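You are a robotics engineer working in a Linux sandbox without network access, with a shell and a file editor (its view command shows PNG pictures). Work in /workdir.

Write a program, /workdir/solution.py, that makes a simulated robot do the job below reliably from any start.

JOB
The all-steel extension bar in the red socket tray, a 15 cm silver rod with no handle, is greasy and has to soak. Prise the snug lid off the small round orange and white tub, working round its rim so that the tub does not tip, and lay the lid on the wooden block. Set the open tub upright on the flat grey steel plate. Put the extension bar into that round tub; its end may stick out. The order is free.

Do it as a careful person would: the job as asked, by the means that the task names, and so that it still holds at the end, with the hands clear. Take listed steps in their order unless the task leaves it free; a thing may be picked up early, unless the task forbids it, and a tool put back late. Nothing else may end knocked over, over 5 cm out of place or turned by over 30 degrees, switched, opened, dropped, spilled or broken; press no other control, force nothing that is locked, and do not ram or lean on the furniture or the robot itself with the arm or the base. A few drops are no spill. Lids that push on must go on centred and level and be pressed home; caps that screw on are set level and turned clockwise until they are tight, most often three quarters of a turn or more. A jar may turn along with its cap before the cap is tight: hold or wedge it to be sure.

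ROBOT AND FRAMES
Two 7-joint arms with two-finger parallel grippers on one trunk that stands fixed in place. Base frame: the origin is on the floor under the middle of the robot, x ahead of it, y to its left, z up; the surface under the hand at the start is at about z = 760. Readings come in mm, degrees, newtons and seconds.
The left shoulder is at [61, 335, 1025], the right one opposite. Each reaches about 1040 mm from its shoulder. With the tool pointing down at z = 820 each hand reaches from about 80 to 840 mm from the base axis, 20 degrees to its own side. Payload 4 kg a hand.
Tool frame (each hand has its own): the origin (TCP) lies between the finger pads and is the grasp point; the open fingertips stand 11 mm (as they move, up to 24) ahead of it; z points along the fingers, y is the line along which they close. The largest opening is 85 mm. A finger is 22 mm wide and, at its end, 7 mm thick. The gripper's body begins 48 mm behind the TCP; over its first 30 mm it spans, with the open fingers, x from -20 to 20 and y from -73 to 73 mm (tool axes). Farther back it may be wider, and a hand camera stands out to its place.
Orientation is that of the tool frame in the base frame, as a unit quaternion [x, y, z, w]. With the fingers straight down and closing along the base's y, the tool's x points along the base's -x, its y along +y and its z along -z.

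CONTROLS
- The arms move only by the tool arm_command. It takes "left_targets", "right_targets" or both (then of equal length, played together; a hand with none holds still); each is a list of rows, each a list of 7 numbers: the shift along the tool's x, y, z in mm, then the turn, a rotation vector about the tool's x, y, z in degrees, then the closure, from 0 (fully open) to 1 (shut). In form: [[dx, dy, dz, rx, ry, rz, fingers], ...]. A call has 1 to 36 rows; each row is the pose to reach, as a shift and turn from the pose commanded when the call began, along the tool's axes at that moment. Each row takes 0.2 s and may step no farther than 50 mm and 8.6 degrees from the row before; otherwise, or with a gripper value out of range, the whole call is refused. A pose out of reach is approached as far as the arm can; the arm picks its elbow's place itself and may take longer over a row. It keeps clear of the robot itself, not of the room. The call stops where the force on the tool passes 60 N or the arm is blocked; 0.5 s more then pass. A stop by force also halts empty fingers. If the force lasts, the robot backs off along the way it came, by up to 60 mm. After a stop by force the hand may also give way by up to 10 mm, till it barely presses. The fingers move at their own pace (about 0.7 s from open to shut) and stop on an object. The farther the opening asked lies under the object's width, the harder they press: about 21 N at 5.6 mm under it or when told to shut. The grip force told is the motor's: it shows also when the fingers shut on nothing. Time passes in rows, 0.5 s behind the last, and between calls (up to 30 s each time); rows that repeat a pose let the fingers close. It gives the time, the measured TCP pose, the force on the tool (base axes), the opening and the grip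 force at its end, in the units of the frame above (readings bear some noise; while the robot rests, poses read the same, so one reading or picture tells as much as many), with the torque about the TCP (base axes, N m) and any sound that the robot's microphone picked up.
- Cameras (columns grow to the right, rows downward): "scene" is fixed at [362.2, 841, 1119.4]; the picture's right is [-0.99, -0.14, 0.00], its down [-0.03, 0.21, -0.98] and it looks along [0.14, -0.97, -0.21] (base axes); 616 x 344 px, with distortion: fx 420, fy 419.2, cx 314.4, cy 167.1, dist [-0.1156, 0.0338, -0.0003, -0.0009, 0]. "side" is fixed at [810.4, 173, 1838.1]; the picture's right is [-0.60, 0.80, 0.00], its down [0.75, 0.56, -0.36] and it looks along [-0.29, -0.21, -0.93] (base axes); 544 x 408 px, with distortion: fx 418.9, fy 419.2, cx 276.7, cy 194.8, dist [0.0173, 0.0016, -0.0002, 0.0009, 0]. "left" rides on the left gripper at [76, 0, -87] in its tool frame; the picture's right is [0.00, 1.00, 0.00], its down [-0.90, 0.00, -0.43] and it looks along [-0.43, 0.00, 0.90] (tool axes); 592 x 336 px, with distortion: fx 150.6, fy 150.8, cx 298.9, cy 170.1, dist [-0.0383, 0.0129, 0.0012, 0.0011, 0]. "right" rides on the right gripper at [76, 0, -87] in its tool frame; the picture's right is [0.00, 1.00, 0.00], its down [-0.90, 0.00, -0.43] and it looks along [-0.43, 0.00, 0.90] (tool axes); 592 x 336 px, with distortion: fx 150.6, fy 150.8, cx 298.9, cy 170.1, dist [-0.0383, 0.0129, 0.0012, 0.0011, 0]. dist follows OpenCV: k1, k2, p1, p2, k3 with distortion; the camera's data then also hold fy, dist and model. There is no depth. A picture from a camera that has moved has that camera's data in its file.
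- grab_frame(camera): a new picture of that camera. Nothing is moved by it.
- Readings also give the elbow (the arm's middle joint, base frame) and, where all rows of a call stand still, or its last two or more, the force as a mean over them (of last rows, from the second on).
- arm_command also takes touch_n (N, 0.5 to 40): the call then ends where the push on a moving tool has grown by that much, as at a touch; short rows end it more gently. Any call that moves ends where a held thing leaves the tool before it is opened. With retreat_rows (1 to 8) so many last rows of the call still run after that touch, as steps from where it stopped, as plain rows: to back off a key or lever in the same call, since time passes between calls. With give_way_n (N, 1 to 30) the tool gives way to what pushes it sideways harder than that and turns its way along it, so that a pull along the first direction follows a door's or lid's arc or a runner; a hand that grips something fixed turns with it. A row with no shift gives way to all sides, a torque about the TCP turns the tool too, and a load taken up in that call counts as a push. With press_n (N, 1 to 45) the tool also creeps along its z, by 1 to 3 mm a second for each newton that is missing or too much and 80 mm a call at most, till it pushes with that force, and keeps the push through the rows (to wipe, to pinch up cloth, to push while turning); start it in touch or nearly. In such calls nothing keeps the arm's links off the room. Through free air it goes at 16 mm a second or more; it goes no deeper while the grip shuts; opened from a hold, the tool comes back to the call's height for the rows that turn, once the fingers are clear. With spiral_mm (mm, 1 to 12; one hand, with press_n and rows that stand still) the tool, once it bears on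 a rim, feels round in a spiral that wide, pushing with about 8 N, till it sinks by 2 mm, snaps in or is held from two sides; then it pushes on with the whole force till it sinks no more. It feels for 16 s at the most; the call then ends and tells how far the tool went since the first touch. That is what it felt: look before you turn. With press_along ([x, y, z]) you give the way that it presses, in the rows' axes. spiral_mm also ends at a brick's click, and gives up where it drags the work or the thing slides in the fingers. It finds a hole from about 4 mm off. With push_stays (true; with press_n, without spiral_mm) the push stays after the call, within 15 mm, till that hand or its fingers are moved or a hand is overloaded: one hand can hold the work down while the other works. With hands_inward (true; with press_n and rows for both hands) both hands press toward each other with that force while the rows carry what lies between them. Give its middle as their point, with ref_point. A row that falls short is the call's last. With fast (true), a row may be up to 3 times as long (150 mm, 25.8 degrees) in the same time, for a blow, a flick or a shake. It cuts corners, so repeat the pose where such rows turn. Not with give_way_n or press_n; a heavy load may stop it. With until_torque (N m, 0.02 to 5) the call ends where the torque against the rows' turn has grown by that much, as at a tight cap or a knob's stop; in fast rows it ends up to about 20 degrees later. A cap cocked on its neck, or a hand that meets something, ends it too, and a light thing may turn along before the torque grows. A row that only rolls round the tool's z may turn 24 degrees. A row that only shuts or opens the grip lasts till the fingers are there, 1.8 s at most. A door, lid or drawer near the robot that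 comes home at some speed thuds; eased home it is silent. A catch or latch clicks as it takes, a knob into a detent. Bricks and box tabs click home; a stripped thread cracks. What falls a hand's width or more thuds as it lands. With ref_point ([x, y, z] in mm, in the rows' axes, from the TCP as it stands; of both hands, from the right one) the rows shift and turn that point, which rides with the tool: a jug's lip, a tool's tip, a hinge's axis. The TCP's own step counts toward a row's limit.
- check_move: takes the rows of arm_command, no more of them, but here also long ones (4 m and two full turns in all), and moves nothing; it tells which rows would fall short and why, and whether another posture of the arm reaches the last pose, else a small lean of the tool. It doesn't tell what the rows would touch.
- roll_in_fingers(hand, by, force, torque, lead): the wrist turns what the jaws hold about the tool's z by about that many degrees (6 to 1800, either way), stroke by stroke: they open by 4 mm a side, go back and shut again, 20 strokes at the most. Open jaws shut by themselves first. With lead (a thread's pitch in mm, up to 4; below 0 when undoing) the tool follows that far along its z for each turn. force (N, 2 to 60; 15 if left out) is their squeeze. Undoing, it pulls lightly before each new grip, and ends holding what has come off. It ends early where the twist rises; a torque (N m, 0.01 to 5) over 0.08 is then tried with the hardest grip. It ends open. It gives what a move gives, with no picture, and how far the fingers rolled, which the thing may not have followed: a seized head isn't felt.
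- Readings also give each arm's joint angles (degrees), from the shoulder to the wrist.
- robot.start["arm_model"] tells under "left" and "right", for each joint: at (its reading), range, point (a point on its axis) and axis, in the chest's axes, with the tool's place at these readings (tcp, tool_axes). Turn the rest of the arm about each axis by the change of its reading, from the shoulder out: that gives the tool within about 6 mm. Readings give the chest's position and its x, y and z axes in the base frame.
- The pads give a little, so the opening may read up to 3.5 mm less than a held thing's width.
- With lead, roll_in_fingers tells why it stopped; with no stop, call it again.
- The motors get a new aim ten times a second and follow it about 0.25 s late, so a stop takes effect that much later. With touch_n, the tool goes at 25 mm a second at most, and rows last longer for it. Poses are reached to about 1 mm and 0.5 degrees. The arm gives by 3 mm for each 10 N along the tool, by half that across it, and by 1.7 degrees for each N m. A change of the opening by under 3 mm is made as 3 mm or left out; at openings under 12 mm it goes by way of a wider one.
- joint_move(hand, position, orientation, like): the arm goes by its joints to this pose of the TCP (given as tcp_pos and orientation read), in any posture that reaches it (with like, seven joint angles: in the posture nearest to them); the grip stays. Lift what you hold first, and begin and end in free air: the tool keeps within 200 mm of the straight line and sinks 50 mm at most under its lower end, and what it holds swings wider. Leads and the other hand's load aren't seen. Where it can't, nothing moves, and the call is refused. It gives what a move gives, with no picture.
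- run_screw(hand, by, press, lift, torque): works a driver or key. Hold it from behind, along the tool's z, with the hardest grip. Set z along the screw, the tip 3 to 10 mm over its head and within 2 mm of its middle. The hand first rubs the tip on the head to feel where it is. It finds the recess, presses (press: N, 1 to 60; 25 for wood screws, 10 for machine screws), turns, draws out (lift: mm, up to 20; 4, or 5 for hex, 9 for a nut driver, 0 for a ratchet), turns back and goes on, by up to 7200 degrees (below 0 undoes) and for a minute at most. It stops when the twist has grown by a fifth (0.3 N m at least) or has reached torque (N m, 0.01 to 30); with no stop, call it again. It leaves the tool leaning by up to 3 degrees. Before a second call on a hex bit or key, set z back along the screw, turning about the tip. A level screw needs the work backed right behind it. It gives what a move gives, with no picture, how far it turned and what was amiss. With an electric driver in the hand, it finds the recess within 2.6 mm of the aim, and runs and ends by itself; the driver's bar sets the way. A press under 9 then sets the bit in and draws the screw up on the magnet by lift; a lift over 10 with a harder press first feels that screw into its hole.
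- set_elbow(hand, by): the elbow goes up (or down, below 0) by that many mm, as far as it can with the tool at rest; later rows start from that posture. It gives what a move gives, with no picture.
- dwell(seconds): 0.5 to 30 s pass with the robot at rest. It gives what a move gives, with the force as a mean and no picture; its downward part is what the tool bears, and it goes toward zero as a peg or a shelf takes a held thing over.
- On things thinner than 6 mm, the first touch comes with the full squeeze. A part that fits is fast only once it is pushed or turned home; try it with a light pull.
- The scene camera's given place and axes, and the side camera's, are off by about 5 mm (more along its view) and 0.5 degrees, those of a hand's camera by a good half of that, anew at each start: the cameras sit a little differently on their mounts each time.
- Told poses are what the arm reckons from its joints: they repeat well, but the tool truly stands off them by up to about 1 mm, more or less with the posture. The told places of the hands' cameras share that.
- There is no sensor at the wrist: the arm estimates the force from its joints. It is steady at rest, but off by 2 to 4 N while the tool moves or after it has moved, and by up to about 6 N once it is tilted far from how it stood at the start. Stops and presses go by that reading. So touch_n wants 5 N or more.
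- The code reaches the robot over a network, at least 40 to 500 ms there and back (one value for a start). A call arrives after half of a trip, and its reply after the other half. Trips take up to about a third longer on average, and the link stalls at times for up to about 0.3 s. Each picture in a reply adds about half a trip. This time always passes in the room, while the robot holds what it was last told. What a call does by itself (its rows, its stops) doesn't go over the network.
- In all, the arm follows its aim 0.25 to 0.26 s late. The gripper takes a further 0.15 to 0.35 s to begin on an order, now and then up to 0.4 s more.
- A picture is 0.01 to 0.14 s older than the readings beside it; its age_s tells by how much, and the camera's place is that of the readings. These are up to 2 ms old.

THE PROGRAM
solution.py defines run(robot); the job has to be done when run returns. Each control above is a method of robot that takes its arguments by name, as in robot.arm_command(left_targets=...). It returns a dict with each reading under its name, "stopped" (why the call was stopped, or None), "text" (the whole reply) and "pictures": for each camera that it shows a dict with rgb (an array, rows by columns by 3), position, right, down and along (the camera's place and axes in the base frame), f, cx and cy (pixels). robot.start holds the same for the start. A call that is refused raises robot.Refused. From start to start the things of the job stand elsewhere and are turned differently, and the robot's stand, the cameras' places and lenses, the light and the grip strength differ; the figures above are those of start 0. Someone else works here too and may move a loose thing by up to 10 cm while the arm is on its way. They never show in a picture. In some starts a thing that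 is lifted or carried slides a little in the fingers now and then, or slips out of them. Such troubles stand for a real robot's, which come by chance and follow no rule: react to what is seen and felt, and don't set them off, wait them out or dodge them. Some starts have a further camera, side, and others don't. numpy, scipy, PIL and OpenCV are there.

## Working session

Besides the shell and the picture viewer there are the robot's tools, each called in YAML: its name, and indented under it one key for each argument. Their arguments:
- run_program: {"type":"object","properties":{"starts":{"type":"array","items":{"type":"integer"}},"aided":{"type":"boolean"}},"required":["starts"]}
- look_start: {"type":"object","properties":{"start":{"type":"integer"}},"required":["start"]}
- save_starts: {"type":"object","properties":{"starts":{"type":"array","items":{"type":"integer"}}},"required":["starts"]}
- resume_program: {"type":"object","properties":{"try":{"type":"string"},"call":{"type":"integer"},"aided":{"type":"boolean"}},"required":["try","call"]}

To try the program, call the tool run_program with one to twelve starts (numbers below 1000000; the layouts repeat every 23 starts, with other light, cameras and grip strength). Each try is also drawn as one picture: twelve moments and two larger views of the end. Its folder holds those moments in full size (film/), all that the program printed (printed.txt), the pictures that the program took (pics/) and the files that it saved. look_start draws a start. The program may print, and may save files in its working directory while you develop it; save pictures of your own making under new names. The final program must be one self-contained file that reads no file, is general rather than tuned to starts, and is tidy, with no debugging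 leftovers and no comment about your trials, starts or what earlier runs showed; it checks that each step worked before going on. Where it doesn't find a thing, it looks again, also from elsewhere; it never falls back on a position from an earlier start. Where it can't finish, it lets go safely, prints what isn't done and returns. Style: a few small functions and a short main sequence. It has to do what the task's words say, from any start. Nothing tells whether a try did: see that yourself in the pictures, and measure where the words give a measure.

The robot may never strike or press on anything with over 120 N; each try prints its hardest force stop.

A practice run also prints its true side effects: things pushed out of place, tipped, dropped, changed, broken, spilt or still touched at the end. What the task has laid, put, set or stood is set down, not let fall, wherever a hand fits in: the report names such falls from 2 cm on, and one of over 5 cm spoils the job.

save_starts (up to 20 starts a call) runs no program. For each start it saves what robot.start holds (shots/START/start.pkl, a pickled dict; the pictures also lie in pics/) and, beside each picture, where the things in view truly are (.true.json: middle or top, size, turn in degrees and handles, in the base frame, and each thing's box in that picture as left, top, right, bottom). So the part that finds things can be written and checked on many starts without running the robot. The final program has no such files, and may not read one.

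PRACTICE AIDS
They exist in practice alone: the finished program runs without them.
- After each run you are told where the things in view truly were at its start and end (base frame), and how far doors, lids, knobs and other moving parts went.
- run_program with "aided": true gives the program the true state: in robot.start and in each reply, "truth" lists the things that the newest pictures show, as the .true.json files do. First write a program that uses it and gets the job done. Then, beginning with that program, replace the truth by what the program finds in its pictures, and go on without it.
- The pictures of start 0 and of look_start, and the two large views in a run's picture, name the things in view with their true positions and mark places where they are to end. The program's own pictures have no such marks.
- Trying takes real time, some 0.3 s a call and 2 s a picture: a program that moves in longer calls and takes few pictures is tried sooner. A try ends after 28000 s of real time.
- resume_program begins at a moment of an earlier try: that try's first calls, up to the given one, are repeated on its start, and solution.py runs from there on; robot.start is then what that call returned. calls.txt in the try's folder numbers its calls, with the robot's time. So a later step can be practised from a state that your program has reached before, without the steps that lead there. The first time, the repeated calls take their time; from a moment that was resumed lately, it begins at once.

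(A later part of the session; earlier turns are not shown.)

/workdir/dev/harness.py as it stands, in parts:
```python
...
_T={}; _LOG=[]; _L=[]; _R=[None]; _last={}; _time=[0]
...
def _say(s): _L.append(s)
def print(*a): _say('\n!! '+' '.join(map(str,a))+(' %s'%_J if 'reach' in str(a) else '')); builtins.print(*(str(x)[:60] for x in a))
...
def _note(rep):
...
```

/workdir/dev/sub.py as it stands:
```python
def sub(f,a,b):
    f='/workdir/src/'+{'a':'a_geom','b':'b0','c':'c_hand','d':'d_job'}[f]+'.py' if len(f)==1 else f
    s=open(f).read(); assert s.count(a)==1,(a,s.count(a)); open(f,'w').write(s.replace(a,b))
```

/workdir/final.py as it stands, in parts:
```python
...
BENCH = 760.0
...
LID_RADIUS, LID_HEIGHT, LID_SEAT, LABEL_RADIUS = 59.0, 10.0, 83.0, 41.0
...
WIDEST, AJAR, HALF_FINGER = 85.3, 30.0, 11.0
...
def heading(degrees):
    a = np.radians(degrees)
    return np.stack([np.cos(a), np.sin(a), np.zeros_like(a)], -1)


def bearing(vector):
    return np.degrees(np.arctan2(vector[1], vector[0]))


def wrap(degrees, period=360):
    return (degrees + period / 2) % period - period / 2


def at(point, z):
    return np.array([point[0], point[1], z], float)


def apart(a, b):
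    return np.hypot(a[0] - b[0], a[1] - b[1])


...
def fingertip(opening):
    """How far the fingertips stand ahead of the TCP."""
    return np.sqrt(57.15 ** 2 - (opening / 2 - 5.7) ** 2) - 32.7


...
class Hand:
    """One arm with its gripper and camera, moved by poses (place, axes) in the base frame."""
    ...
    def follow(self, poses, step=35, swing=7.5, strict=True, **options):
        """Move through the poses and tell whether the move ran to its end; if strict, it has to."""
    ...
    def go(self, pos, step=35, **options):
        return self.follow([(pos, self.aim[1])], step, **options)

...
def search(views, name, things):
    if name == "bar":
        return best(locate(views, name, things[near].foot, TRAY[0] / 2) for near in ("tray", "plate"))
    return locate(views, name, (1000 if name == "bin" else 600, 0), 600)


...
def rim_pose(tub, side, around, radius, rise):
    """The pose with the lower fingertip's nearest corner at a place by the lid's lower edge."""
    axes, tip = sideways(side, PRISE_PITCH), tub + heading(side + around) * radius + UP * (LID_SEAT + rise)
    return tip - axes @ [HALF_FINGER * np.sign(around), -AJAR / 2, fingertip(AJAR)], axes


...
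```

```bash
cd /workdir && cat > dev/res_prise2.py <<'EOF'

def _run(robot):
    things={}; hands=[]
    _say('start text: %s'%robot.start['text'][-300:])
    rep=robot.dwell(seconds=.5)
    for name in('left','right'):
        h=Hand.__new__(Hand); h.robot,h.name,h.things,h.reply=robot,name,things,rep; h.side=1 if name=='left' else -1
        h.shoulder=np.array([61.,335.*h.side,1025.]); h.cast,h.mount=np.zeros(3),np.zeros(3)
        h.aim,h.asked,h.heard,h.load,h.balked=(h.pos,h.axes),(AJAR if name=='left' else 0),'',None,[]; hands.append(h)
    left,right=hands
    side=int(round(bearing(-left.axes[:,2])/10)*10)
    tub=at(left.pos-rim_pose(np.zeros(3),side,0,70,-7)[0],BENCH)
    _say('\nside %d tub %s z %.1f true %s'%(side,tub.round(1),(left.pos-rim_pose(tub,side,0,70,-7)[0])[2],_T.get('lid',{})))
    def state(tag):
        tip=left.pos+left.axes@[0,-AJAR/2,fingertip(AJAR)]
        s='\n %s ang %d r %.1f z %.1f F %s RF %s'%(tag,wrap(bearing(tip-tub)-side),apart(tip,tub),tip[2]-BENCH-LID_SEAT,left.reply['left_contact_force'],left.reply['right_contact_force'])
        _say(s+' lid %s t%s tub %s t%s'%(_T['lid']['centre'],_T['lid']['tilt'],_T['hand cleaner tub']['centre'],_T['hand cleaner tub']['tilt']))
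    for h in (-7,0,2,4,7,11,15):
        left.follow([rim_pose(tub, side, 0, 54, h)], 2.5); state('lift')
EOF
cat final.py dev/harness.py dev/res_prise2.py > solution.py && python -c "import solution"
```

```text
(no output)
```

resume_program:
  try: "053_start194"
  call: 95
  aided: true

```text
start 194: the program ran to its end; ended at 176 s after 8 calls; force stops 0; side effects: filler tub/cap is still touched; picture: runs/056_start194/film.png
truly, at the start (base frame, mm): lid middle [561.0, 149.0, 848.0], turned -175.0 degrees; oak bench block middle [738.0, 238.0, 790.0], turned 134.0 degrees; hand cleaner tub middle [561.0, 149.0, 805.0], turned -175.0 degrees; surface plate middle [423.0, -26.0, 777.0], turned -32.0 degrees; extension bar middle [785.0, -262.0, 773.0], turned 135.0 degrees; drive socket middle [663.0, -172.0, 786.0], turned 45.0 degrees; drive socket middle [658.0, -219.0, 786.0], turned 45.0 degrees; drive socket middle [654.0, -265.0, 786.0], turned 45.0 degrees; drive socket middle [726.0, -236.0, 785.0], turned 45.0 degrees
truly, at the end (base frame, mm): lid middle [562.0, 148.0, 856.0], turned -179.0 degrees; oak bench block middle [738.0, 238.0, 790.0], turned 134.0 degrees; hand cleaner tub middle [562.0, 149.0, 805.0], turned -177.0 degrees; surface plate middle [423.0, -26.0, 777.0], turned -32.0 degrees; extension bar middle [785.0, -262.0, 773.0], turned 135.0 degrees; drive socket middle [663.0, -172.0, 786.0], turned 45.0 degrees; drive socket middle [658.0, -219.0, 786.0], turned 45.0 degrees; castor wheel middle [905.0, 113.0, 816.0], turned 44.0 degrees; drive socket middle [726.0, -236.0, 785.0], turned 45.0 degrees; drive socket middle [654.0, -265.0, 786.0], turned 45.0 degrees; socket tray middle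 [771.0, -248.0, 782.0], turned 45.0 degrees; nut driver middle [827.0, -219.0, 779.0], turned 133.0 degrees; drive socket middle [722.0, -282.0, 785.0], turned 45.0 degrees; drive socket middle [718.0, -329.0, 784.0], turned 45.0 degrees; drive socket middle [790.0, -299.0, 784.0], turned 45.0 degrees; grey tub middle [1011.0, 7.0, 840.0], turned 45.0 degrees
```

```bash
cd /workdir && cut -c1-400 runs/056_start194/lines.txt
```

```text
start text: pening: 0.0
right_grip_force: 22.3
right_joint angles: [29.2, 59.7, -27.0, 48.3, 23.9, 76.2, 140.6]
right_elbow: [379.1, -159.0, 1240.1]
left joints allow a turn about the tool's z of: [210.0, -240.0]
chest position: [-0.1, 0.0, 1024.7]
chest axes: [[1.0, 0.0, 0.0], [0.0, 1.0, 0.0], [0.0, 0.0, 1.0]] 
side 100 tub [559.7 148.1 760. ] z -0.7 true {'name': 'lid', 'centre': [563.0, 148.0, 848.0], 'size': [118.0, 118.0, 10.0], 'yaw': -178.0, 'tilt': 0, 'foot_top_z': [843.0, 853.0]} 
 lift ang 0 r 53.6 z -7.4 F [2.2, 1.8, -0.2] RF [0.9, -2.2, -2.2] lid [563.0, 148.0, 848.0] t0 tub [562.0, 148.0, 805.0] t0 
 lift ang 0 r 54.6 z -0.3 F [2.6, 0.3, -2.7] RF [0.8, -2.4, -1.9] lid [563.0, 149.0, 848.0] t0 tub [562.0, 148.0, 805.0] t0 
 lift ang 0 r 54.1 z 1.6 F [2.7, 2.9, -5.9] RF [1.0, -3.1, -2.5] lid [563.0, 148.0, 849.0] t1 tub [562.0, 148.0, 805.0] t1 {lid 562,149,851 t2} [heard pop] 
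 lift ang 0 r 53.7 z 4.6 F [2.1, 2.6, 0.4] RF [1.0, -0.6, -2.5] lid [562.0, 149.0, 851.0] t2 tub [562.0, 149.0, 805.0] t0 {lid 562,149,853 t5} 
 lift ang 0 r 53.9 z 7.4 F [2.5, 2.2, 0.8] RF [1.0, -0.6, -2.4] lid [562.0, 149.0, 853.0] t5 tub [562.0, 149.0, 805.0] t0 
 lift ang 0 r 54.1 z 11.3 F [1.3, 1.9, 0.0] RF [0.9, -0.3, -2.4] lid [562.0, 149.0, 854.0] t6 tub [562.0, 149.0, 805.0] t0 {lid 562,148,856 t8} 
 lift ang 0 r 54.0 z 15.2 F [1.4, 2.2, 1.3] RF [0.9, -0.5, -2.4] lid [562.0, 148.0, 856.0] t8 tub [562.0, 149.0, 805.0] t0 calls 8 checks 0
```

```bash
cd /workdir && cat > dev/res_peek.py <<'EOF'

def run(robot):
    r=robot.start; _note(r)
    pos=np.array(r['left_tcp_pos']); axes=Rotation.from_quat(r['left_orientation']).as_matrix()
    tub=np.array([561.,149.,760.]); tip=pos+axes@[0,-r['left_opening']/2,fingertip(r['left_opening'])]
    builtins.print('t',r['time_s'],'ang %d r %.1f z %.1f'%(wrap(bearing(tip-tub)-100),apart(tip,tub),tip[2]-BENCH-LID_SEAT),'op',r['left_opening'],'F',r['left_contact_force'],'RF',r['right_contact_force'],'heard',r.get('heard'),r['stopped'])
    if 'lid' not in _T: _note(robot.grab_frame(camera='right'))
    builtins.print([(_T[k]['centre'],_T[k]['tilt']) for k in('lid','hand cleaner tub')])
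EOF
cat final.py dev/harness.py dev/res_peek.py > solution.py && python -c "import solution"
```

```text
(no output)
```

resume_program:
  try: "053_start194"
  call: 57
  aided: true

```text
start 194: the program ran to its end; ended at 91 s after 0 calls; force stops 0; side effects: filler tub/cap is still touched; picture: runs/057_start194/film.png
truly, at the start (base frame, mm): lid middle [561.0, 149.0, 848.0], turned -175.0 degrees; oak bench block middle [738.0, 238.0, 790.0], turned 134.0 degrees; hand cleaner tub middle [561.0, 149.0, 805.0], turned -175.0 degrees; surface plate middle [423.0, -26.0, 777.0], turned -32.0 degrees; extension bar middle [785.0, -262.0, 773.0], turned 135.0 degrees; drive socket middle [663.0, -172.0, 786.0], turned 45.0 degrees; drive socket middle [658.0, -219.0, 786.0], turned 45.0 degrees; drive socket middle [654.0, -265.0, 786.0], turned 45.0 degrees; drive socket middle [726.0, -236.0, 785.0], turned 45.0 degrees
truly, at the end (base frame, mm): lid middle [560.0, 148.0, 848.0], turned -175.0 degrees; oak bench block middle [738.0, 238.0, 790.0], turned 134.0 degrees; hand cleaner tub middle [560.0, 148.0, 805.0], turned -175.0 degrees; surface plate middle [423.0, -26.0, 777.0], turned -32.0 degrees; extension bar middle [785.0, -262.0, 773.0], turned 135.0 degrees; drive socket middle [663.0, -172.0, 786.0], turned 45.0 degrees; drive socket middle [658.0, -219.0, 786.0], turned 45.0 degrees; castor wheel middle [905.0, 113.0, 816.0], turned 44.0 degrees; drive socket middle [726.0, -236.0, 785.0], turned 45.0 degrees; drive socket middle [654.0, -265.0, 786.0], turned 45.0 degrees; socket tray middle [771.0, -248.0, 782.0], turned 45.0 degrees; nut driver middle [827.0, -219.0, 779.0], turned 133.0 degrees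; drive socket middle [722.0, -282.0, 785.0], turned 45.0 degrees; drive socket middle [718.0, -329.0, 784.0], turned 45.0 degrees; drive socket middle [790.0, -299.0, 784.0], turned 45.0 degrees; grey tub middle [1011.0, 7.0, 840.0], turned 45.0 degrees
t 91.1 ang 1 r 55.4 z -0.0 op 30.3 F [0.6, 0.0, -3.7] RF [0.3, -1.4, -1.1] heard None None
[([560.0, 148.0, 848.0], 0), ([560.0, 148.0, 805.0], 0)]
```

resume_program:
  try: "053_start194"
  call: 72
  aided: true

```text
start 194: the program ran to its end; ended at 119 s after 0 calls; force stops 0; side effects: filler tub/cap is still touched; picture: runs/058_start194/film.png
truly, at the start (base frame, mm): lid middle [561.0, 149.0, 848.0], turned -175.0 degrees; oak bench block middle [738.0, 238.0, 790.0], turned 134.0 degrees; hand cleaner tub middle [561.0, 149.0, 805.0], turned -175.0 degrees; surface plate middle [423.0, -26.0, 777.0], turned -32.0 degrees; extension bar middle [785.0, -262.0, 773.0], turned 135.0 degrees; drive socket middle [663.0, -172.0, 786.0], turned 45.0 degrees; drive socket middle [658.0, -219.0, 786.0], turned 45.0 degrees; drive socket middle [654.0, -265.0, 786.0], turned 45.0 degrees; drive socket middle [726.0, -236.0, 785.0], turned 45.0 degrees
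truly, at the end (base frame, mm): lid middle [562.0, 148.0, 849.0], turned -176.0 degrees; oak bench block middle [738.0, 238.0, 790.0], turned 134.0 degrees; hand cleaner tub middle [561.0, 149.0, 806.0], turned -176.0 degrees; surface plate middle [423.0, -26.0, 777.0], turned -32.0 degrees; extension bar middle [785.0, -262.0, 773.0], turned 135.0 degrees; drive socket middle [663.0, -172.0, 786.0], turned 45.0 degrees; drive socket middle [658.0, -219.0, 786.0], turned 45.0 degrees; castor wheel middle [905.0, 113.0, 816.0], turned 44.0 degrees; drive socket middle [726.0, -236.0, 785.0], turned 45.0 degrees; drive socket middle [654.0, -265.0, 786.0], turned 45.0 degrees; socket tray middle [771.0, -248.0, 782.0], turned 45.0 degrees; nut driver middle [827.0, -219.0, 779.0], turned 133.0 degrees; drive socket middle [722.0, -282.0, 785.0], turned 45.0 degrees; drive socket middle [718.0, -329.0, 784.0], turned 45.0 degrees; drive socket middle [790.0, -299.0, 784.0], turned 45.0 degrees; grey tub middle [1011.0, 7.0, 840.0], turned 45.0 degrees
t 119.3 ang 1 r 53.9 z 1.5 op 30.9 F [2.6, 0.3, -4.6] RF [0.3, -1.8, -1.7] heard None None
[([562.0, 148.0, 849.0], 1), ([561.0, 149.0, 806.0], 1)]
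```

resume_program:
  try: "053_start194"
  call: 87
  aided: true

```text
start 194: the program ran to its end; ended at 149 s after 0 calls; force stops 0; side effects: filler tub/cap is still touched; picture: runs/059_start194/film.png
truly, at the start (base frame, mm): lid middle [561.0, 149.0, 848.0], turned -175.0 degrees; oak bench block middle [738.0, 238.0, 790.0], turned 134.0 degrees; hand cleaner tub middle [561.0, 149.0, 805.0], turned -175.0 degrees; surface plate middle [423.0, -26.0, 777.0], turned -32.0 degrees; extension bar middle [785.0, -262.0, 773.0], turned 135.0 degrees; drive socket middle [663.0, -172.0, 786.0], turned 45.0 degrees; drive socket middle [658.0, -219.0, 786.0], turned 45.0 degrees; drive socket middle [654.0, -265.0, 786.0], turned 45.0 degrees; drive socket middle [726.0, -236.0, 785.0], turned 45.0 degrees
truly, at the end (base frame, mm): lid middle [558.0, 147.0, 850.0], turned -178.0 degrees; oak bench block middle [738.0, 238.0, 790.0], turned 134.0 degrees; hand cleaner tub middle [557.0, 149.0, 806.0], turned -177.0 degrees; surface plate middle [423.0, -26.0, 777.0], turned -32.0 degrees; extension bar middle [785.0, -262.0, 773.0], turned 135.0 degrees; drive socket middle [663.0, -172.0, 786.0], turned 45.0 degrees; drive socket middle [658.0, -219.0, 786.0], turned 45.0 degrees; castor wheel middle [905.0, 113.0, 816.0], turned 44.0 degrees; drive socket middle [726.0, -236.0, 785.0], turned 45.0 degrees; drive socket middle [654.0, -265.0, 786.0], turned 45.0 degrees; socket tray middle [771.0, -248.0, 782.0], turned 45.0 degrees; nut driver middle [827.0, -219.0, 779.0], turned 133.0 degrees; drive socket middle [722.0, -282.0, 785.0], turned 45.0 degrees; drive socket middle [718.0, -329.0, 784.0], turned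 45.0 degrees; drive socket middle [790.0, -299.0, 784.0], turned 45.0 degrees; grey tub middle [1011.0, 7.0, 840.0], turned 45.0 degrees
t 149.1 ang 1 r 52.8 z 3.3 op 30.9 F [1.2, 1.8, -6.7] RF [0.4, -2.4, 0.3] heard None None
[([558.0, 147.0, 850.0], 2), ([557.0, 149.0, 806.0], 2)]
```

```bash
cd /workdir && python - <<'EOF'
import re,glob,collections
c=collections.Counter(); odd=[]
for f in sorted(glob.glob('runs/0[3-5]*/lines.txt')):
    t=open(f).read()
    m=re.search(r'<prise #(\d+) \d+s>([^\n]*)\n<pinch_lid #(\d+)',t)
    if m:
        n=int(m[3])-int(m[1]); c[n]+=1
        if n>21: odd.append((f[5:17],n,m[2][:60]))
    if 'not come loose' in t: print('loose',f)
print(sorted(c.items())); print(*odd,sep='\n')
# clean runs: count of arm_commands between the two right-hand pictures round the prising
for d in sorted(glob.glob('runs/05[23]_*')):
    L=[l.split()[3] for l in open(d+'/calls.txt')]
    s=''.join(x[0] for x in L); print(d[-3:],[len(x) for x in re.findall(r'cca(a{9,})g',s)],end='; ')
EOF
ls dev; ls *.py *.md *.txt 2>/dev/null; grep -l -i "prise\|pop" dev/* 2>/dev/null
```

```text
[(13, 14), (19, 81), (34, 4)]
('034_start106', 34, ' [heard pop] lid15:0.77(@642,209^83) ')
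('035_start106', 34, ' {lid 644,215,851 t1} [heard pop] lid15:0.76(-1,-6^83) ')
('044_start143', 34, ' [heard pop] lid13:0.70(@625,148^83) ')
('045_start158', 34, ' [heard pop] lid13:0.75(@512,78^83) ')
175 [15]; 176 [15]; 177 [15]; 178 [15]; 179 [9]; 180 [15]; 181 [15]; 182 [15]; 183 [15]; 184 [15]; 185 [15]; 186 [9]; 187 [9]; 188 [15]; 189 [15]; 190 [15]; 191 [15]; 192 [15]; 193 [15]; 194 [45, 45, 45, 45, 45]; 195 [15]; 196 [15]; 197 [15]; 198 [15]; aided.py
base.py
common.py
drop1.py
drop2.py
e1.py
e2.py
e3.py
e4.py
e5.py
harness.py
kin.py
l1.sh
l2.py
ll.sh
ln.py
lv.py
mkres.py
mv.py
pv.py
res_peek.py
res_prise.py
res_prise2.py
sub.py
sum.sh
t1.py
t10.py
t11.py
t12.py
t13.py
t14.py
t2.py
t3.py
t4.py
t5.py
t6.py
t7.py
t8.py
t9.py
t_bar2.py
t_bar3.py
t_barhand.py
t_grip.py
t_hang.py
t_marg.py
t_red.py
t_shows.py
t_slide.py
t_tail.py
final.py
final_053.py
solution.py
dev/aided.py
dev/base.py
dev/e5.py
dev/harness.py
dev/res_prise.py
dev/t_marg.py
```

```bash
cd /workdir && cat dev/e5.py | head -60; cat > dev/res_prise3.py <<'EOF'

def _run(robot):
    things={}; hands=[]
    rep=robot.dwell(seconds=.5)
    for name in('left','right'):
        h=Hand.__new__(Hand); h.robot,h.name,h.things,h.reply=robot,name,things,rep; h.side=1 if name=='left' else -1
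        h.shoulder=np.array([61.,335.*h.side,1025.]); h.cast,h.mount=np.zeros(3),np.zeros(3)
        h.aim,h.asked,h.heard,h.load,h.balked=(h.pos,h.axes),(AJAR if name=='left' else 0),'',None,[]; hands.append(h)
    left,right=hands
    side=int(round(bearing(-left.axes[:,2])/10)*10)
    tub=at(left.pos-rim_pose(np.zeros(3),side,0,R0,-7)[0],BENCH)
    def skirting(start, end):
        return [rim_pose(tub, side, around, 70, -7) for around in np.linspace(start, end, 2 + abs(end - start) // 18)]
    def state(tag):
        tip=left.pos+left.axes@[0,-AJAR/2,fingertip(AJAR)]
        s='%s | ang %d r %.1f z %.1f F %s RF %s'%(tag,wrap(bearing(tip-tub)-side),apart(tip,tub),tip[2]-BENCH-LID_SEAT,left.reply['left_contact_force'],left.reply['right_contact_force'])
        _say(s+' lid %d,%d,%d t%s tubt%s %s\n'%(*_T['lid']['centre'],_T['lid']['tilt'],_T['hand cleaner tub']['tilt'],left.heard))
    here=0
    for around,reach,rise,step,wait in PLAN:
        left.follow(skirting(here, around), 20)
        left.follow([rim_pose(tub, side, around, reach, -7)], 3)if step!=3 else None
        left.follow([rim_pose(tub, side, around, reach, height) for height in (-7, rise)][step!=3:], step); state((around,reach,rise,step))
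        if wait:
            left.reply=robot.dwell(seconds=wait); left.heard+=str(left.reply.get('heard') or ''); state('  wait')
        left.follow([rim_pose(tub, side, around, radius, -7) for radius in (reach, 70)], 5); here=around
        if 'pop' in left.heard: _say('POP'); break
EOF
cat > dev/plan.sh <<'EOF'
#!/bin/bash
cd /workdir; (cat final.py dev/harness.py dev/res_prise3.py; echo "R0=$1; PLAN=$2") > solution.py && python -c "import solution"
EOF
chmod +x dev/plan.sh; dev/plan.sh 70 "[(0,53.5,6,3,0),(0,53.5,6,3,0),(0,55.5,2,3,3),(0,54.5,4,3,3),(0,53.5,6,1,0),(0,53.5,6,3,3),(0,53.5,9,3,0),(0,53.5,12,3,0)]"
```

```text
def job(robot):
    L=Hand(robot,'left'); L.grip(30)
    c=at(T['lid']['centre'],BENCH); pose=prise_poses(c,90,18)
    beta={497:-70,507:70,610:0,522:-35,624:35,520:0}[int(round(c[0]))]
    must(L.travel(*pose(beta,80,-7),BENCH+170),'b')
    L.go(pose(beta,55.5,-5)[0],step=4)
    f0=np.array(L.reply['left_contact_force'])
    for k in range(30):
        L.reply=robot.arm_command(left_targets=[[*map(float,L.axes.T@(UP*0.4)),0,0,0,1-30/WIDEST]])
        f=np.array(L.reply['left_contact_force'])-f0
        if f[2]<-1 or 'heard' in L.reply: print(round(L.pos[2]-pose(0,0,0)[0][2],1),f.round(1),L.reply.get('heard',''))
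        if f[2]<-4: snap(L,'s'); print(T['hand cleaner tub']['foot_top_z'],T['lid']['foot_top_z'])
        if 'heard' in L.reply: break
    L.go(pose(beta,55.5,-7)[0],step=4); snap(L,'down')
```

resume_program:
  try: "053_start194"
  call: 95
  aided: true

```text
start 194: the program ran to its end; ended at 173 s after 4 calls; force stops 0; side effects: none; picture: runs/060_start194/film.png
truly, at the start (base frame, mm): lid middle [561.0, 149.0, 848.0], turned -175.0 degrees; oak bench block middle [738.0, 238.0, 790.0], turned 134.0 degrees; hand cleaner tub middle [561.0, 149.0, 805.0], turned -175.0 degrees; surface plate middle [423.0, -26.0, 777.0], turned -32.0 degrees; extension bar middle [785.0, -262.0, 773.0], turned 135.0 degrees; drive socket middle [663.0, -172.0, 786.0], turned 45.0 degrees; drive socket middle [658.0, -219.0, 786.0], turned 45.0 degrees; drive socket middle [654.0, -265.0, 786.0], turned 45.0 degrees; drive socket middle [726.0, -236.0, 785.0], turned 45.0 degrees
truly, at the end (base frame, mm): lid middle [562.0, 149.0, 849.0], turned -179.0 degrees; oak bench block middle [738.0, 238.0, 790.0], turned 134.0 degrees; hand cleaner tub middle [562.0, 148.0, 805.0], turned -177.0 degrees; surface plate middle [423.0, -26.0, 777.0], turned -32.0 degrees; extension bar middle [785.0, -262.0, 773.0], turned 135.0 degrees; drive socket middle [663.0, -172.0, 786.0], turned 45.0 degrees; drive socket middle [658.0, -219.0, 786.0], turned 45.0 degrees; castor wheel middle [905.0, 113.0, 816.0], turned 44.0 degrees; drive socket middle [726.0, -236.0, 785.0], turned 45.0 degrees; drive socket middle [654.0, -265.0, 786.0], turned 45.0 degrees; socket tray middle [771.0, -248.0, 782.0], turned 45.0 degrees; nut driver middle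 [827.0, -219.0, 779.0], turned 133.0 degrees; drive socket middle [722.0, -282.0, 785.0], turned 45.0 degrees; drive socket middle [718.0, -329.0, 784.0], turned 45.0 degrees; drive socket middle [790.0, -299.0, 784.0], turned 45.0 degrees; grey tub middle [1011.0, 7.0, 840.0], turned 45.0 degrees
```

```bash
cd /workdir && cut -c1-220 runs/060_start194/lines.txt
```

```text
{lid 562,149,852 t4} [heard pop] (0, 53.5, 6, 3) | ang 0 r 53.1 z 6.6 F [2.1, 0.7, -0.1] RF [1.2, -0.8, -1.4] lid 562,149,852 t4 tubt0 pop
 {lid 562,149,849 t0} POP calls 4 checks 0
```

```bash
cd /workdir && dev/plan.sh 85 "[(0,54,r,3,0) for r in (2,4,6,8,10,12,14)]"; sed -n '139,143p;233,237p;327,331p' runs/053_start194/calls.txt | tr '\n' ';'
```

```text
139 242.7 s grab_frame;140 246.3 s arm_command;141 247.4 s arm_command;142 247.5 s check_move;143 247.6 s check_move;233 414.8 s grab_frame;234 418.4 s arm_command;235 419.3 s arm_command;236 419.4 s check_move;237 419.4 s check_move;327 587.1 s grab_frame;328 590.7 s arm_command;329 591.8 s arm_command;330 591.8 s check_move;331 591.9 s check_move;
```

resume_program:
  try: "053_start194"
  call: 47
  aided: true

```text
start 194: the program ran to its end; ended at 82 s after 4 calls; force stops 0; side effects: none; picture: runs/061_start194/film.png
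truly, at the start (base frame, mm): lid middle [561.0, 149.0, 848.0], turned -175.0 degrees; oak bench block middle [738.0, 238.0, 790.0], turned 134.0 degrees; hand cleaner tub middle [561.0, 149.0, 805.0], turned -175.0 degrees; surface plate middle [423.0, -26.0, 777.0], turned -32.0 degrees; extension bar middle [785.0, -262.0, 773.0], turned 135.0 degrees; drive socket middle [663.0, -172.0, 786.0], turned 45.0 degrees; drive socket middle [658.0, -219.0, 786.0], turned 45.0 degrees; drive socket middle [654.0, -265.0, 786.0], turned 45.0 degrees; drive socket middle [726.0, -236.0, 785.0], turned 45.0 degrees
truly, at the end (base frame, mm): lid middle [561.0, 149.0, 849.0], turned -175.0 degrees; oak bench block middle [738.0, 238.0, 790.0], turned 134.0 degrees; hand cleaner tub middle [561.0, 149.0, 805.0], turned -175.0 degrees; surface plate middle [423.0, -26.0, 777.0], turned -32.0 degrees; extension bar middle [785.0, -262.0, 773.0], turned 135.0 degrees; drive socket middle [663.0, -172.0, 786.0], turned 45.0 degrees; drive socket middle [658.0, -219.0, 786.0], turned 45.0 degrees; castor wheel middle [905.0, 113.0, 816.0], turned 44.0 degrees; drive socket middle [726.0, -236.0, 785.0], turned 45.0 degrees; drive socket middle [654.0, -265.0, 786.0], turned 45.0 degrees; socket tray middle [771.0, -248.0, 782.0], turned 45.0 degrees; nut driver middle [827.0, -219.0, 779.0], turned 133.0 degrees; drive socket middle [722.0, -282.0, 785.0], turned 45.0 degrees; drive socket middle [718.0, -329.0, 784.0], turned 45.0 degrees; drive socket middle [790.0, -299.0, 784.0], turned 45.0 degrees; grey tub middle [1011.0, 7.0, 840.0], turned 45.0 degrees
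```

```bash
cd /workdir && cut -c1-220 runs/061_start194/lines.txt
```

```text
[heard pop] (0, 54, 2, 3) | ang 0 r 53.4 z 1.6 F [2.0, 1.8, -1.5] RF [0.5, -0.7, -1.1] lid 561,149,850 t1 tubt0 pop
 POP calls 4 checks 0
```

```bash
cd /workdir && dev/plan.sh 85 "[(a*s,re,ri,3,0) for re,ri,s in ((55.5,2,1),(54.5,4,-1),(53.5,6,1)) for a in (-70,-35,0,35,70)]"
```

```text
(no output)
```

resume_program:
  try: "053_start194"
  call: 141
  aided: true

```text
start 194: the program ran to its end; ended at 300 s after 28 calls; force stops 0; side effects: none; picture: runs/062_start194/film.png
truly, at the start (base frame, mm): lid middle [561.0, 149.0, 848.0], turned -175.0 degrees; oak bench block middle [738.0, 238.0, 790.0], turned 134.0 degrees; hand cleaner tub middle [561.0, 149.0, 805.0], turned -175.0 degrees; surface plate middle [423.0, -26.0, 777.0], turned -32.0 degrees; extension bar middle [785.0, -262.0, 773.0], turned 135.0 degrees; drive socket middle [663.0, -172.0, 786.0], turned 45.0 degrees; drive socket middle [658.0, -219.0, 786.0], turned 45.0 degrees; drive socket middle [654.0, -265.0, 786.0], turned 45.0 degrees; drive socket middle [726.0, -236.0, 785.0], turned 45.0 degrees
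truly, at the end (base frame, mm): lid middle [563.0, 150.0, 849.0], turned -176.0 degrees; oak bench block middle [738.0, 238.0, 790.0], turned 134.0 degrees; hand cleaner tub middle [563.0, 150.0, 805.0], turned -178.0 degrees; surface plate middle [423.0, -26.0, 777.0], turned -32.0 degrees; extension bar middle [785.0, -262.0, 773.0], turned 135.0 degrees; drive socket middle [663.0, -172.0, 786.0], turned 45.0 degrees; drive socket middle [658.0, -219.0, 786.0], turned 45.0 degrees; castor wheel middle [905.0, 113.0, 816.0], turned 44.0 degrees; drive socket middle [726.0, -236.0, 785.0], turned 45.0 degrees; drive socket middle [654.0, -265.0, 786.0], turned 45.0 degrees; socket tray middle [771.0, -248.0, 782.0], turned 45.0 degrees; nut driver middle [827.0, -219.0, 779.0], turned 133.0 degrees; drive socket middle [722.0, -282.0, 785.0], turned 45.0 degrees; drive socket middle [718.0, -329.0, 784.0], turned 45.0 degrees; drive socket middle [790.0, -299.0, 784.0], turned 45.0 degrees; grey tub middle [1011.0, 7.0, 840.0], turned 45.0 degrees
```

resume_program:
  try: "053_start194"
  call: 235
  aided: true

```text
start 194: the program ran to its end; ended at 503 s after 43 calls; force stops 0; side effects: none; picture: runs/063_start194/film.png
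truly, at the start (base frame, mm): lid middle [561.0, 149.0, 848.0], turned -175.0 degrees; oak bench block middle [738.0, 238.0, 790.0], turned 134.0 degrees; hand cleaner tub middle [561.0, 149.0, 805.0], turned -175.0 degrees; surface plate middle [423.0, -26.0, 777.0], turned -32.0 degrees; extension bar middle [785.0, -262.0, 773.0], turned 135.0 degrees; drive socket middle [663.0, -172.0, 786.0], turned 45.0 degrees; drive socket middle [658.0, -219.0, 786.0], turned 45.0 degrees; drive socket middle [654.0, -265.0, 786.0], turned 45.0 degrees; drive socket middle [726.0, -236.0, 785.0], turned 45.0 degrees
truly, at the end (base frame, mm): lid middle [562.0, 148.0, 849.0], turned 179.0 degrees; oak bench block middle [738.0, 238.0, 790.0], turned 134.0 degrees; hand cleaner tub middle [563.0, 148.0, 805.0], turned 180.0 degrees; surface plate middle [423.0, -26.0, 777.0], turned -32.0 degrees; extension bar middle [785.0, -262.0, 773.0], turned 135.0 degrees; drive socket middle [663.0, -172.0, 786.0], turned 45.0 degrees; drive socket middle [658.0, -219.0, 786.0], turned 45.0 degrees; castor wheel middle [905.0, 113.0, 816.0], turned 44.0 degrees; drive socket middle [726.0, -236.0, 785.0], turned 45.0 degrees; drive socket middle [654.0, -265.0, 786.0], turned 45.0 degrees; socket tray middle [771.0, -248.0, 782.0], turned 45.0 degrees; nut driver middle [827.0, -219.0, 779.0], turned 133.0 degrees; drive socket middle [722.0, -282.0, 785.0], turned 45.0 degrees; drive socket middle [718.0, -329.0, 784.0], turned 45.0 degrees; drive socket middle [790.0, -299.0, 784.0], turned 45.0 degrees; grey tub middle [1011.0, 7.0, 840.0], turned 45.0 degrees
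```

```bash
cd /workdir && cut -c1-200 runs/062_start194/lines.txt;  cut -c1-200 runs/063_start194/lines.txt
```

```text
(-70, 55.5, 2, 3) | ang -72 r 66.6 z 0.1 F [2.8, 2.3, -4.0] RF [2.5, -3.4, -0.6] lid 563,149,848 t0 tubt0 
 (-35, 55.5, 2, 3) | ang -42 r 62.1 z 0.2 F [2.6, 0.4, -6.0] RF [2.8, -3.3, -1.1] lid 563,149,848 t0 tubt0 
 (0, 55.5, 2, 3) | ang 0 r 55.6 z 0.2 F [2.1, 1.0, -4.0] RF [2.7, -2.8, -1.0] lid 563,149,848 t0 tubt0 
 (35, 55.5, 2, 3) | ang 43 r 61.2 z -0.1 F [3.3, 1.9, -5.6] RF [2.8, -2.5, -1.1] lid 563,149,848 t0 tubt0 
 (70, 55.5, 2, 3) | ang 72 r 64.9 z 0.5 F [0.4, 1.6, -4.0] RF [3.1, -2.5, -1.1] lid 564,149,848 t1 tubt1 
 (70, 54.5, 4, 3) | ang 72 r 64.7 z 2.5 F [4.9, 0.6, -6.4] RF [2.9, -2.6, -0.9] lid 565,149,849 t1 tubt1 
 (35, 54.5, 4, 3) | ang 43 r 61.0 z 2.1 F [3.7, 1.3, -6.1] RF [3.0, -2.9, -1.2] lid 564,149,849 t1 tubt1 
 (0, 54.5, 4, 3) | ang 0 r 54.4 z 2.2 F [2.3, 0.9, -6.0] RF [2.0, -3.2, -1.4] lid 564,149,849 t1 tubt1 
 {lid 563,150,851 t3} [heard pop] (-35, 54.5, 4, 3) | ang -43 r 62.0 z 4.3 F [3.1, 0.5, 0.4] RF [1.3, -1.8, -2.6] lid 563,150,851 t3 tubt0 pop
 {lid 563,150,849 t0} POP calls 28 checks 0
(-70, 55.5, 2, 3) | ang -73 r 66.5 z 1.1 F [5.6, 1.8, -4.3] RF [1.9, -2.0, -1.9] lid 565,148,848 t1 tubt1 
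 (-35, 55.5, 2, 3) | ang -43 r 62.3 z 0.2 F [3.0, 4.6, -3.2] RF [2.0, -2.6, -1.9] lid 564,147,848 t0 tubt0 
 (0, 55.5, 2, 3) | ang 0 r 55.4 z 1.8 F [2.6, 1.5, 0.4] RF [2.0, -2.9, -1.8] lid 564,147,848 t0 tubt0 
 (35, 55.5, 2, 3) | ang 42 r 61.5 z 0.3 F [3.0, 1.5, -5.5] RF [1.9, -2.5, -1.9] lid 564,148,848 t0 tubt0 
 (70, 55.5, 2, 3) | ang 73 r 65.6 z 1.5 F [0.3, 3.0, -3.2] RF [2.1, -2.0, -1.2] lid 565,148,849 t1 tubt1 
 (70, 54.5, 4, 3) | ang 73 r 65.1 z 2.7 F [2.6, 2.9, -6.7] RF [2.3, -1.3, -1.2] lid 566,148,849 t1 tubt1 
 (35, 54.5, 4, 3) | ang 43 r 60.6 z 2.2 F [3.5, 2.1, -6.7] RF [2.4, -1.6, -1.5] lid 565,148,849 t1 tubt1 
 (0, 54.5, 4, 3) | ang 1 r 53.8 z 2.3 F [2.4, -0.2, -6.2] RF [2.1, -1.5, -0.8] lid 565,148,849 t1 tubt1 
 (-35, 54.5, 4, 3) | ang -43 r 61.0 z 1.7 F [1.7, 0.4, -5.3] RF [1.8, -1.6, -0.8] lid 564,149,849 t1 tubt1 
 {lid 563,148,849 t2} (-70, 54.5, 4, 3) | ang -72 r 65.3 z 3.0 F [4.6, 1.4, -4.6] RF [1.9, -1.5, -1.0] lid 563,148,849 t2 tubt2 
 {tub 561,147,805 t0} (-70, 53.5, 6, 3) | ang -73 r 64.6 z 4.6 F [0.8, 0.8, -5.8] RF [2.3, -1.7, -1.1] lid 562,147,850 t2 tubt2 
 (-35, 53.5, 6, 3) | ang -43 r 60.1 z 3.6 F [1.8, 1.8, -6.1] RF [2.0, -1.6, -0.8] lid 561,147,849 t2 tubt2 
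 {tub 561,150,807 t3} (0, 53.5, 6, 3) | ang 0 r 53.3 z 4.6 F [2.5, -1.2, -5.7] RF [1.2, -1.1, -0.3] lid 563,148,850 t3 tubt3 
 {tub 562,149,805 t0} {lid 564,148,852 t4} [heard pop] (35, 53.5, 6, 3) | ang 43 r 59.9 z 7.0 F [3.1, 1.6, -1.0] RF [1.2, -1.6, -0.3] lid 564,148,852 t4 tubt0 pop
 {lid 562,148,849 t0} POP calls 43 checks 0
```

```bash
cd /workdir && python - <<'EOF'
s=open('dev/res_prise3.py').read()
s=s.replace("    here=0\n","    here=0\n    if BACK: right.go(right.pos+heading(side)*BACK,2); _note(robot.grab_frame(camera='right')); left.reply=right.reply; state('back')\n")
open('dev/res_prise3.py','w').write(s)
s=open('dev/plan.sh').read().replace('R0=$1;','R0=$1; BACK=${3:-0};')
open('dev/plan.sh','w').write(s)
EOF
dev/plan.sh 85 "[(a*s,re,ri,3,0) for re,ri,s in ((55.5,2,1),(54.5,4,-1),(53.5,6,1)) for a in (-70,-35,0,35,70)]" 5
```

```text
(no output)
```

resume_program:
  try: "053_start194"
  call: 235
  aided: true

```text
start 194: the program ran to its end; ended at 497 s after 42 calls; force stops 0; side effects: filler tub/cap is still touched; picture: runs/064_start194/film.png
truly, at the start (base frame, mm): lid middle [561.0, 149.0, 848.0], turned -175.0 degrees; oak bench block middle [738.0, 238.0, 790.0], turned 134.0 degrees; hand cleaner tub middle [561.0, 149.0, 805.0], turned -175.0 degrees; surface plate middle [423.0, -26.0, 777.0], turned -32.0 degrees; extension bar middle [785.0, -262.0, 773.0], turned 135.0 degrees; drive socket middle [663.0, -172.0, 786.0], turned 45.0 degrees; drive socket middle [658.0, -219.0, 786.0], turned 45.0 degrees; drive socket middle [654.0, -265.0, 786.0], turned 45.0 degrees; drive socket middle [726.0, -236.0, 785.0], turned 45.0 degrees
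truly, at the end (base frame, mm): lid middle [559.0, 151.0, 850.0], turned 180.0 degrees; oak bench block middle [738.0, 238.0, 790.0], turned 134.0 degrees; hand cleaner tub middle [559.0, 151.0, 805.0], turned 179.0 degrees; surface plate middle [423.0, -26.0, 777.0], turned -32.0 degrees; extension bar middle [785.0, -262.0, 773.0], turned 135.0 degrees; drive socket middle [663.0, -172.0, 786.0], turned 45.0 degrees; drive socket middle [658.0, -219.0, 786.0], turned 45.0 degrees; castor wheel middle [905.0, 113.0, 816.0], turned 44.0 degrees; drive socket middle [726.0, -236.0, 785.0], turned 45.0 degrees; drive socket middle [654.0, -265.0, 786.0], turned 45.0 degrees; socket tray middle [771.0, -248.0, 782.0], turned 45.0 degrees; nut driver middle [827.0, -219.0, 779.0], turned 133.0 degrees; drive socket middle [722.0, -282.0, 785.0], turned 45.0 degrees; drive socket middle [718.0, -329.0, 784.0], turned 45.0 degrees; grey tub middle [1011.0, 7.0, 840.0], turned 45.0 degrees; drive socket middle [790.0, -299.0, 784.0], turned 45.0 degrees
```

```bash
cd /workdir && cut -c1-200 runs/064_start194/lines.txt; dev/plan.sh 85 "[(a*s,re,ri,12,0) for re,ri,s in ((54.5,4,-1),(53.5,6,1)) for a in (-70,-35,0,35,70)]" 0
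```

```text
{lid 565,152,848 t0} {tub 564,152,805 t0} back | ang 0 r 85.0 z -7.8 F [2.6, 2.2, -0.7] RF [1.5, -4.0, -1.8] lid 565,152,848 t0 tubt0 
 (-70, 55.5, 2, 3) | ang -71 r 66.5 z 0.8 F [3.3, 1.7, -5.5] RF [0.8, -2.7, -2.4] lid 564,152,849 t1 tubt1 
 (-35, 55.5, 2, 3) | ang -43 r 62.3 z -0.1 F [1.8, 2.4, -4.7] RF [0.9, -2.5, -1.0] lid 564,153,848 t0 tubt0 
 (0, 55.5, 2, 3) | ang 0 r 55.8 z -0.4 F [2.3, 2.0, -5.4] RF [1.9, -1.7, -2.0] lid 564,153,848 t0 tubt0 
 (35, 55.5, 2, 3) | ang 43 r 62.2 z -0.1 F [3.4, 2.5, -5.7] RF [2.5, -2.4, -1.7] lid 565,153,848 t0 tubt0 
 (70, 55.5, 2, 3) | ang 73 r 66.2 z 0.9 F [2.3, 2.5, -5.0] RF [2.4, -2.7, -1.7] lid 566,153,848 t0 tubt0 
 (70, 54.5, 4, 3) | ang 72 r 64.5 z 2.8 F [2.8, 3.4, -6.7] RF [2.2, -3.1, -1.2] lid 567,153,849 t2 tubt1 
 (35, 54.5, 4, 3) | ang 43 r 61.2 z 2.8 F [2.5, 3.1, -7.4] RF [2.2, -3.3, -1.2] lid 567,153,849 t2 tubt2 
 (0, 54.5, 4, 3) | ang 0 r 55.3 z 2.8 F [3.1, 0.1, -5.6] RF [1.6, -3.3, -1.9] lid 567,153,849 t2 tubt2 
 {lid 568,153,848 t0} {tub 567,153,805 t0} (-35, 54.5, 4, 3) | ang -41 r 62.6 z 1.9 F [2.4, 3.0, -5.5] RF [1.3, -5.0, -1.3] lid 567,152,849 t1 tubt1 
 {lid 563,152,850 t2} {tub 563,153,806 t2} (-70, 54.5, 4, 3) | ang -72 r 65.6 z 2.2 F [3.8, 3.5, -4.9] RF [0.7, -3.5, -1.5] lid 563,152,850 t2 tubt2 
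 {lid 560,151,850 t3} {tub 560,152,806 t2} (-70, 53.5, 6, 3) | ang -72 r 64.2 z 4.6 F [1.8, 2.1, -5.9] RF [0.9, -3.4, -1.1] lid 560,151,850 t3 tubt2 
 {lid 560,152,848 t0} {lid 560,152,850 t3} (-35, 53.5, 6, 3) | ang -43 r 61.3 z 4.7 F [1.1, 2.8, -6.7] RF [0.7, -1.7, -2.1] lid 560,152,850 t3 tubt3 
 {lid 560,152,848 t0} {lid 560,151,850 t3} (0, 53.5, 6, 3) | ang 0 r 54.3 z 4.2 F [1.5, 2.1, -5.6] RF [1.5, -3.5, -2.7] lid 560,151,850 t3 tubt3 
 [heard pop] POP calls 42 checks 0
```

resume_program:
  try: "053_start194"
  call: 235
  aided: true

```text
start 194: the program ran to its end; ended at 452 s after 21 calls; force stops 0; side effects: none; picture: runs/065_start194/film.png
truly, at the start (base frame, mm): lid middle [561.0, 149.0, 848.0], turned -175.0 degrees; oak bench block middle [738.0, 238.0, 790.0], turned 134.0 degrees; hand cleaner tub middle [561.0, 149.0, 805.0], turned -175.0 degrees; surface plate middle [423.0, -26.0, 777.0], turned -32.0 degrees; extension bar middle [785.0, -262.0, 773.0], turned 135.0 degrees; drive socket middle [663.0, -172.0, 786.0], turned 45.0 degrees; drive socket middle [658.0, -219.0, 786.0], turned 45.0 degrees; drive socket middle [654.0, -265.0, 786.0], turned 45.0 degrees; drive socket middle [726.0, -236.0, 785.0], turned 45.0 degrees
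truly, at the end (base frame, mm): lid middle [564.0, 149.0, 849.0], turned 180.0 degrees; oak bench block middle [738.0, 238.0, 790.0], turned 134.0 degrees; hand cleaner tub middle [564.0, 149.0, 805.0], turned -179.0 degrees; surface plate middle [423.0, -26.0, 777.0], turned -32.0 degrees; extension bar middle [785.0, -262.0, 773.0], turned 135.0 degrees; drive socket middle [663.0, -172.0, 786.0], turned 45.0 degrees; castor wheel middle [905.0, 113.0, 816.0], turned 44.0 degrees; drive socket middle [658.0, -219.0, 786.0], turned 45.0 degrees; drive socket middle [726.0, -236.0, 785.0], turned 45.0 degrees; drive socket middle [654.0, -265.0, 786.0], turned 45.0 degrees; socket tray middle [771.0, -248.0, 782.0], turned 45.0 degrees; nut driver middle [827.0, -219.0, 779.0], turned 133.0 degrees; drive socket middle [722.0, -282.0, 785.0], turned 45.0 degrees; grey tub middle [1011.0, 7.0, 840.0], turned 45.0 degrees; drive socket middle [718.0, -329.0, 784.0], turned 45.0 degrees; drive socket middle [790.0, -299.0, 784.0], turned 45.0 degrees
```

```bash
cd /workdir && cut -c1-200 runs/065_start194/lines.txt
```

```text
(70, 54.5, 4, 12) | ang 73 r 65.1 z 1.9 F [4.4, 1.8, -6.2] RF [1.8, -1.6, -2.4] lid 566,148,849 t1 tubt1 
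 (35, 54.5, 4, 12) | ang 43 r 61.1 z 2.2 F [1.4, 3.7, -4.7] RF [1.4, -2.1, -1.9] lid 566,148,849 t1 tubt1 
 (0, 54.5, 4, 12) | ang 1 r 55.0 z 1.1 F [2.9, 0.5, -6.3] RF [0.6, -1.3, -1.4] lid 565,149,848 t0 tubt0 
 (-35, 54.5, 4, 12) | ang -43 r 61.0 z 2.6 F [2.0, 1.9, -4.9] RF [1.1, -2.0, -1.1] lid 565,148,849 t2 tubt2 
 {lid 564,149,851 t3} [heard pop] (-70, 54.5, 4, 12) | ang -72 r 65.5 z 4.8 F [2.8, 3.5, 1.1] RF [0.8, -1.6, -0.8] lid 564,149,851 t3 tubt0 pop
 {lid 564,149,849 t0} POP calls 21 checks 0
```

```bash
cd /workdir && dev/plan.sh 85 "[(a,54,4,3,4) for a in (0,-35,35,-70,70,0)]" 0
```

```text
(no output)
```

resume_program:
  try: "053_start194"
  call: 235
  aided: true

```text
start 194: the program ran to its end; ended at 488 s after 25 calls; force stops 0; side effects: none; picture: runs/066_start194/film.png
truly, at the start (base frame, mm): lid middle [561.0, 149.0, 848.0], turned -175.0 degrees; oak bench block middle [738.0, 238.0, 790.0], turned 134.0 degrees; hand cleaner tub middle [561.0, 149.0, 805.0], turned -175.0 degrees; surface plate middle [423.0, -26.0, 777.0], turned -32.0 degrees; extension bar middle [785.0, -262.0, 773.0], turned 135.0 degrees; drive socket middle [663.0, -172.0, 786.0], turned 45.0 degrees; drive socket middle [658.0, -219.0, 786.0], turned 45.0 degrees; drive socket middle [654.0, -265.0, 786.0], turned 45.0 degrees; drive socket middle [726.0, -236.0, 785.0], turned 45.0 degrees
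truly, at the end (base frame, mm): lid middle [566.0, 149.0, 848.0], turned 179.0 degrees; oak bench block middle [738.0, 238.0, 790.0], turned 134.0 degrees; hand cleaner tub middle [565.0, 148.0, 805.0], turned 180.0 degrees; surface plate middle [423.0, -26.0, 777.0], turned -32.0 degrees; extension bar middle [785.0, -262.0, 773.0], turned 135.0 degrees; drive socket middle [663.0, -172.0, 786.0], turned 45.0 degrees; drive socket middle [658.0, -219.0, 786.0], turned 45.0 degrees; castor wheel middle [905.0, 113.0, 816.0], turned 44.0 degrees; drive socket middle [726.0, -236.0, 785.0], turned 45.0 degrees; drive socket middle [654.0, -265.0, 786.0], turned 45.0 degrees; socket tray middle [771.0, -248.0, 782.0], turned 45.0 degrees; nut driver middle [827.0, -219.0, 779.0], turned 133.0 degrees; drive socket middle [722.0, -282.0, 785.0], turned 45.0 degrees; drive socket middle [718.0, -329.0, 784.0], turned 45.0 degrees; drive socket middle [790.0, -299.0, 784.0], turned 45.0 degrees; grey tub middle [1011.0, 7.0, 840.0], turned 45.0 degrees
```

```bash
cd /workdir && cut -c1-200 runs/066_start194/lines.txt; dev/plan.sh 85 "[(a,53.5,r,3,0) for r in (9,12) for a in (0,-35,35,0)]" 0
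```

```text
(0, 54, 4, 3) | ang 0 r 53.3 z 2.7 F [3.0, 2.3, -5.8] RF [2.2, -1.6, -2.0] lid 566,148,849 t1 tubt1 
   wait | ang 0 r 53.3 z 3.0 F [2.8, 2.5, -5.6] RF [2.3, -1.8, -2.2] lid 566,148,849 t2 tubt2 
 (-35, 54, 4, 3) | ang -44 r 61.2 z 2.7 F [3.0, 1.6, -5.0] RF [1.8, -2.0, -1.8] lid 565,148,849 t2 tubt2 
   wait | ang -44 r 61.5 z 3.1 F [2.9, 2.1, -5.1] RF [1.9, -2.3, -2.0] lid 565,148,849 t2 tubt2 
 (35, 54, 4, 3) | ang 43 r 60.5 z 2.5 F [3.4, 1.0, -5.7] RF [1.9, -1.9, -1.9] lid 567,148,849 t1 tubt1 
   wait | ang 43 r 60.4 z 2.7 F [3.1, 1.1, -5.8] RF [2.1, -2.5, -1.8] lid 567,148,849 t1 tubt1 
 {lid 563,147,850 t2} (-70, 54, 4, 3) | ang -72 r 64.7 z 3.4 F [3.8, 3.3, -4.8] RF [2.1, -2.0, -1.6] lid 563,147,850 t2 tubt2 
   wait | ang -72 r 64.6 z 3.4 F [3.8, 4.0, -4.6] RF [2.4, -2.9, -1.3] lid 563,147,850 t2 tubt2 
 {lid 566,147,849 t2} (70, 54, 4, 3) | ang 73 r 64.4 z 2.8 F [1.0, 2.2, -5.1] RF [3.0, -2.5, -0.4] lid 566,147,849 t2 tubt2 
   wait | ang 73 r 64.4 z 2.9 F [0.7, 2.6, -5.3] RF [3.5, -3.1, -0.6] lid 566,147,849 t2 tubt2 
 (0, 54, 4, 3) | ang 0 r 54.2 z 2.2 F [2.8, 0.7, -5.0] RF [2.1, -2.1, -1.3] lid 567,148,849 t1 tubt1 
   wait | ang 0 r 54.0 z 2.7 F [2.7, 1.0, -5.1] RF [2.2, -2.5, -1.5] lid 567,148,849 t1 tubt1 
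 calls 25 checks 0
```

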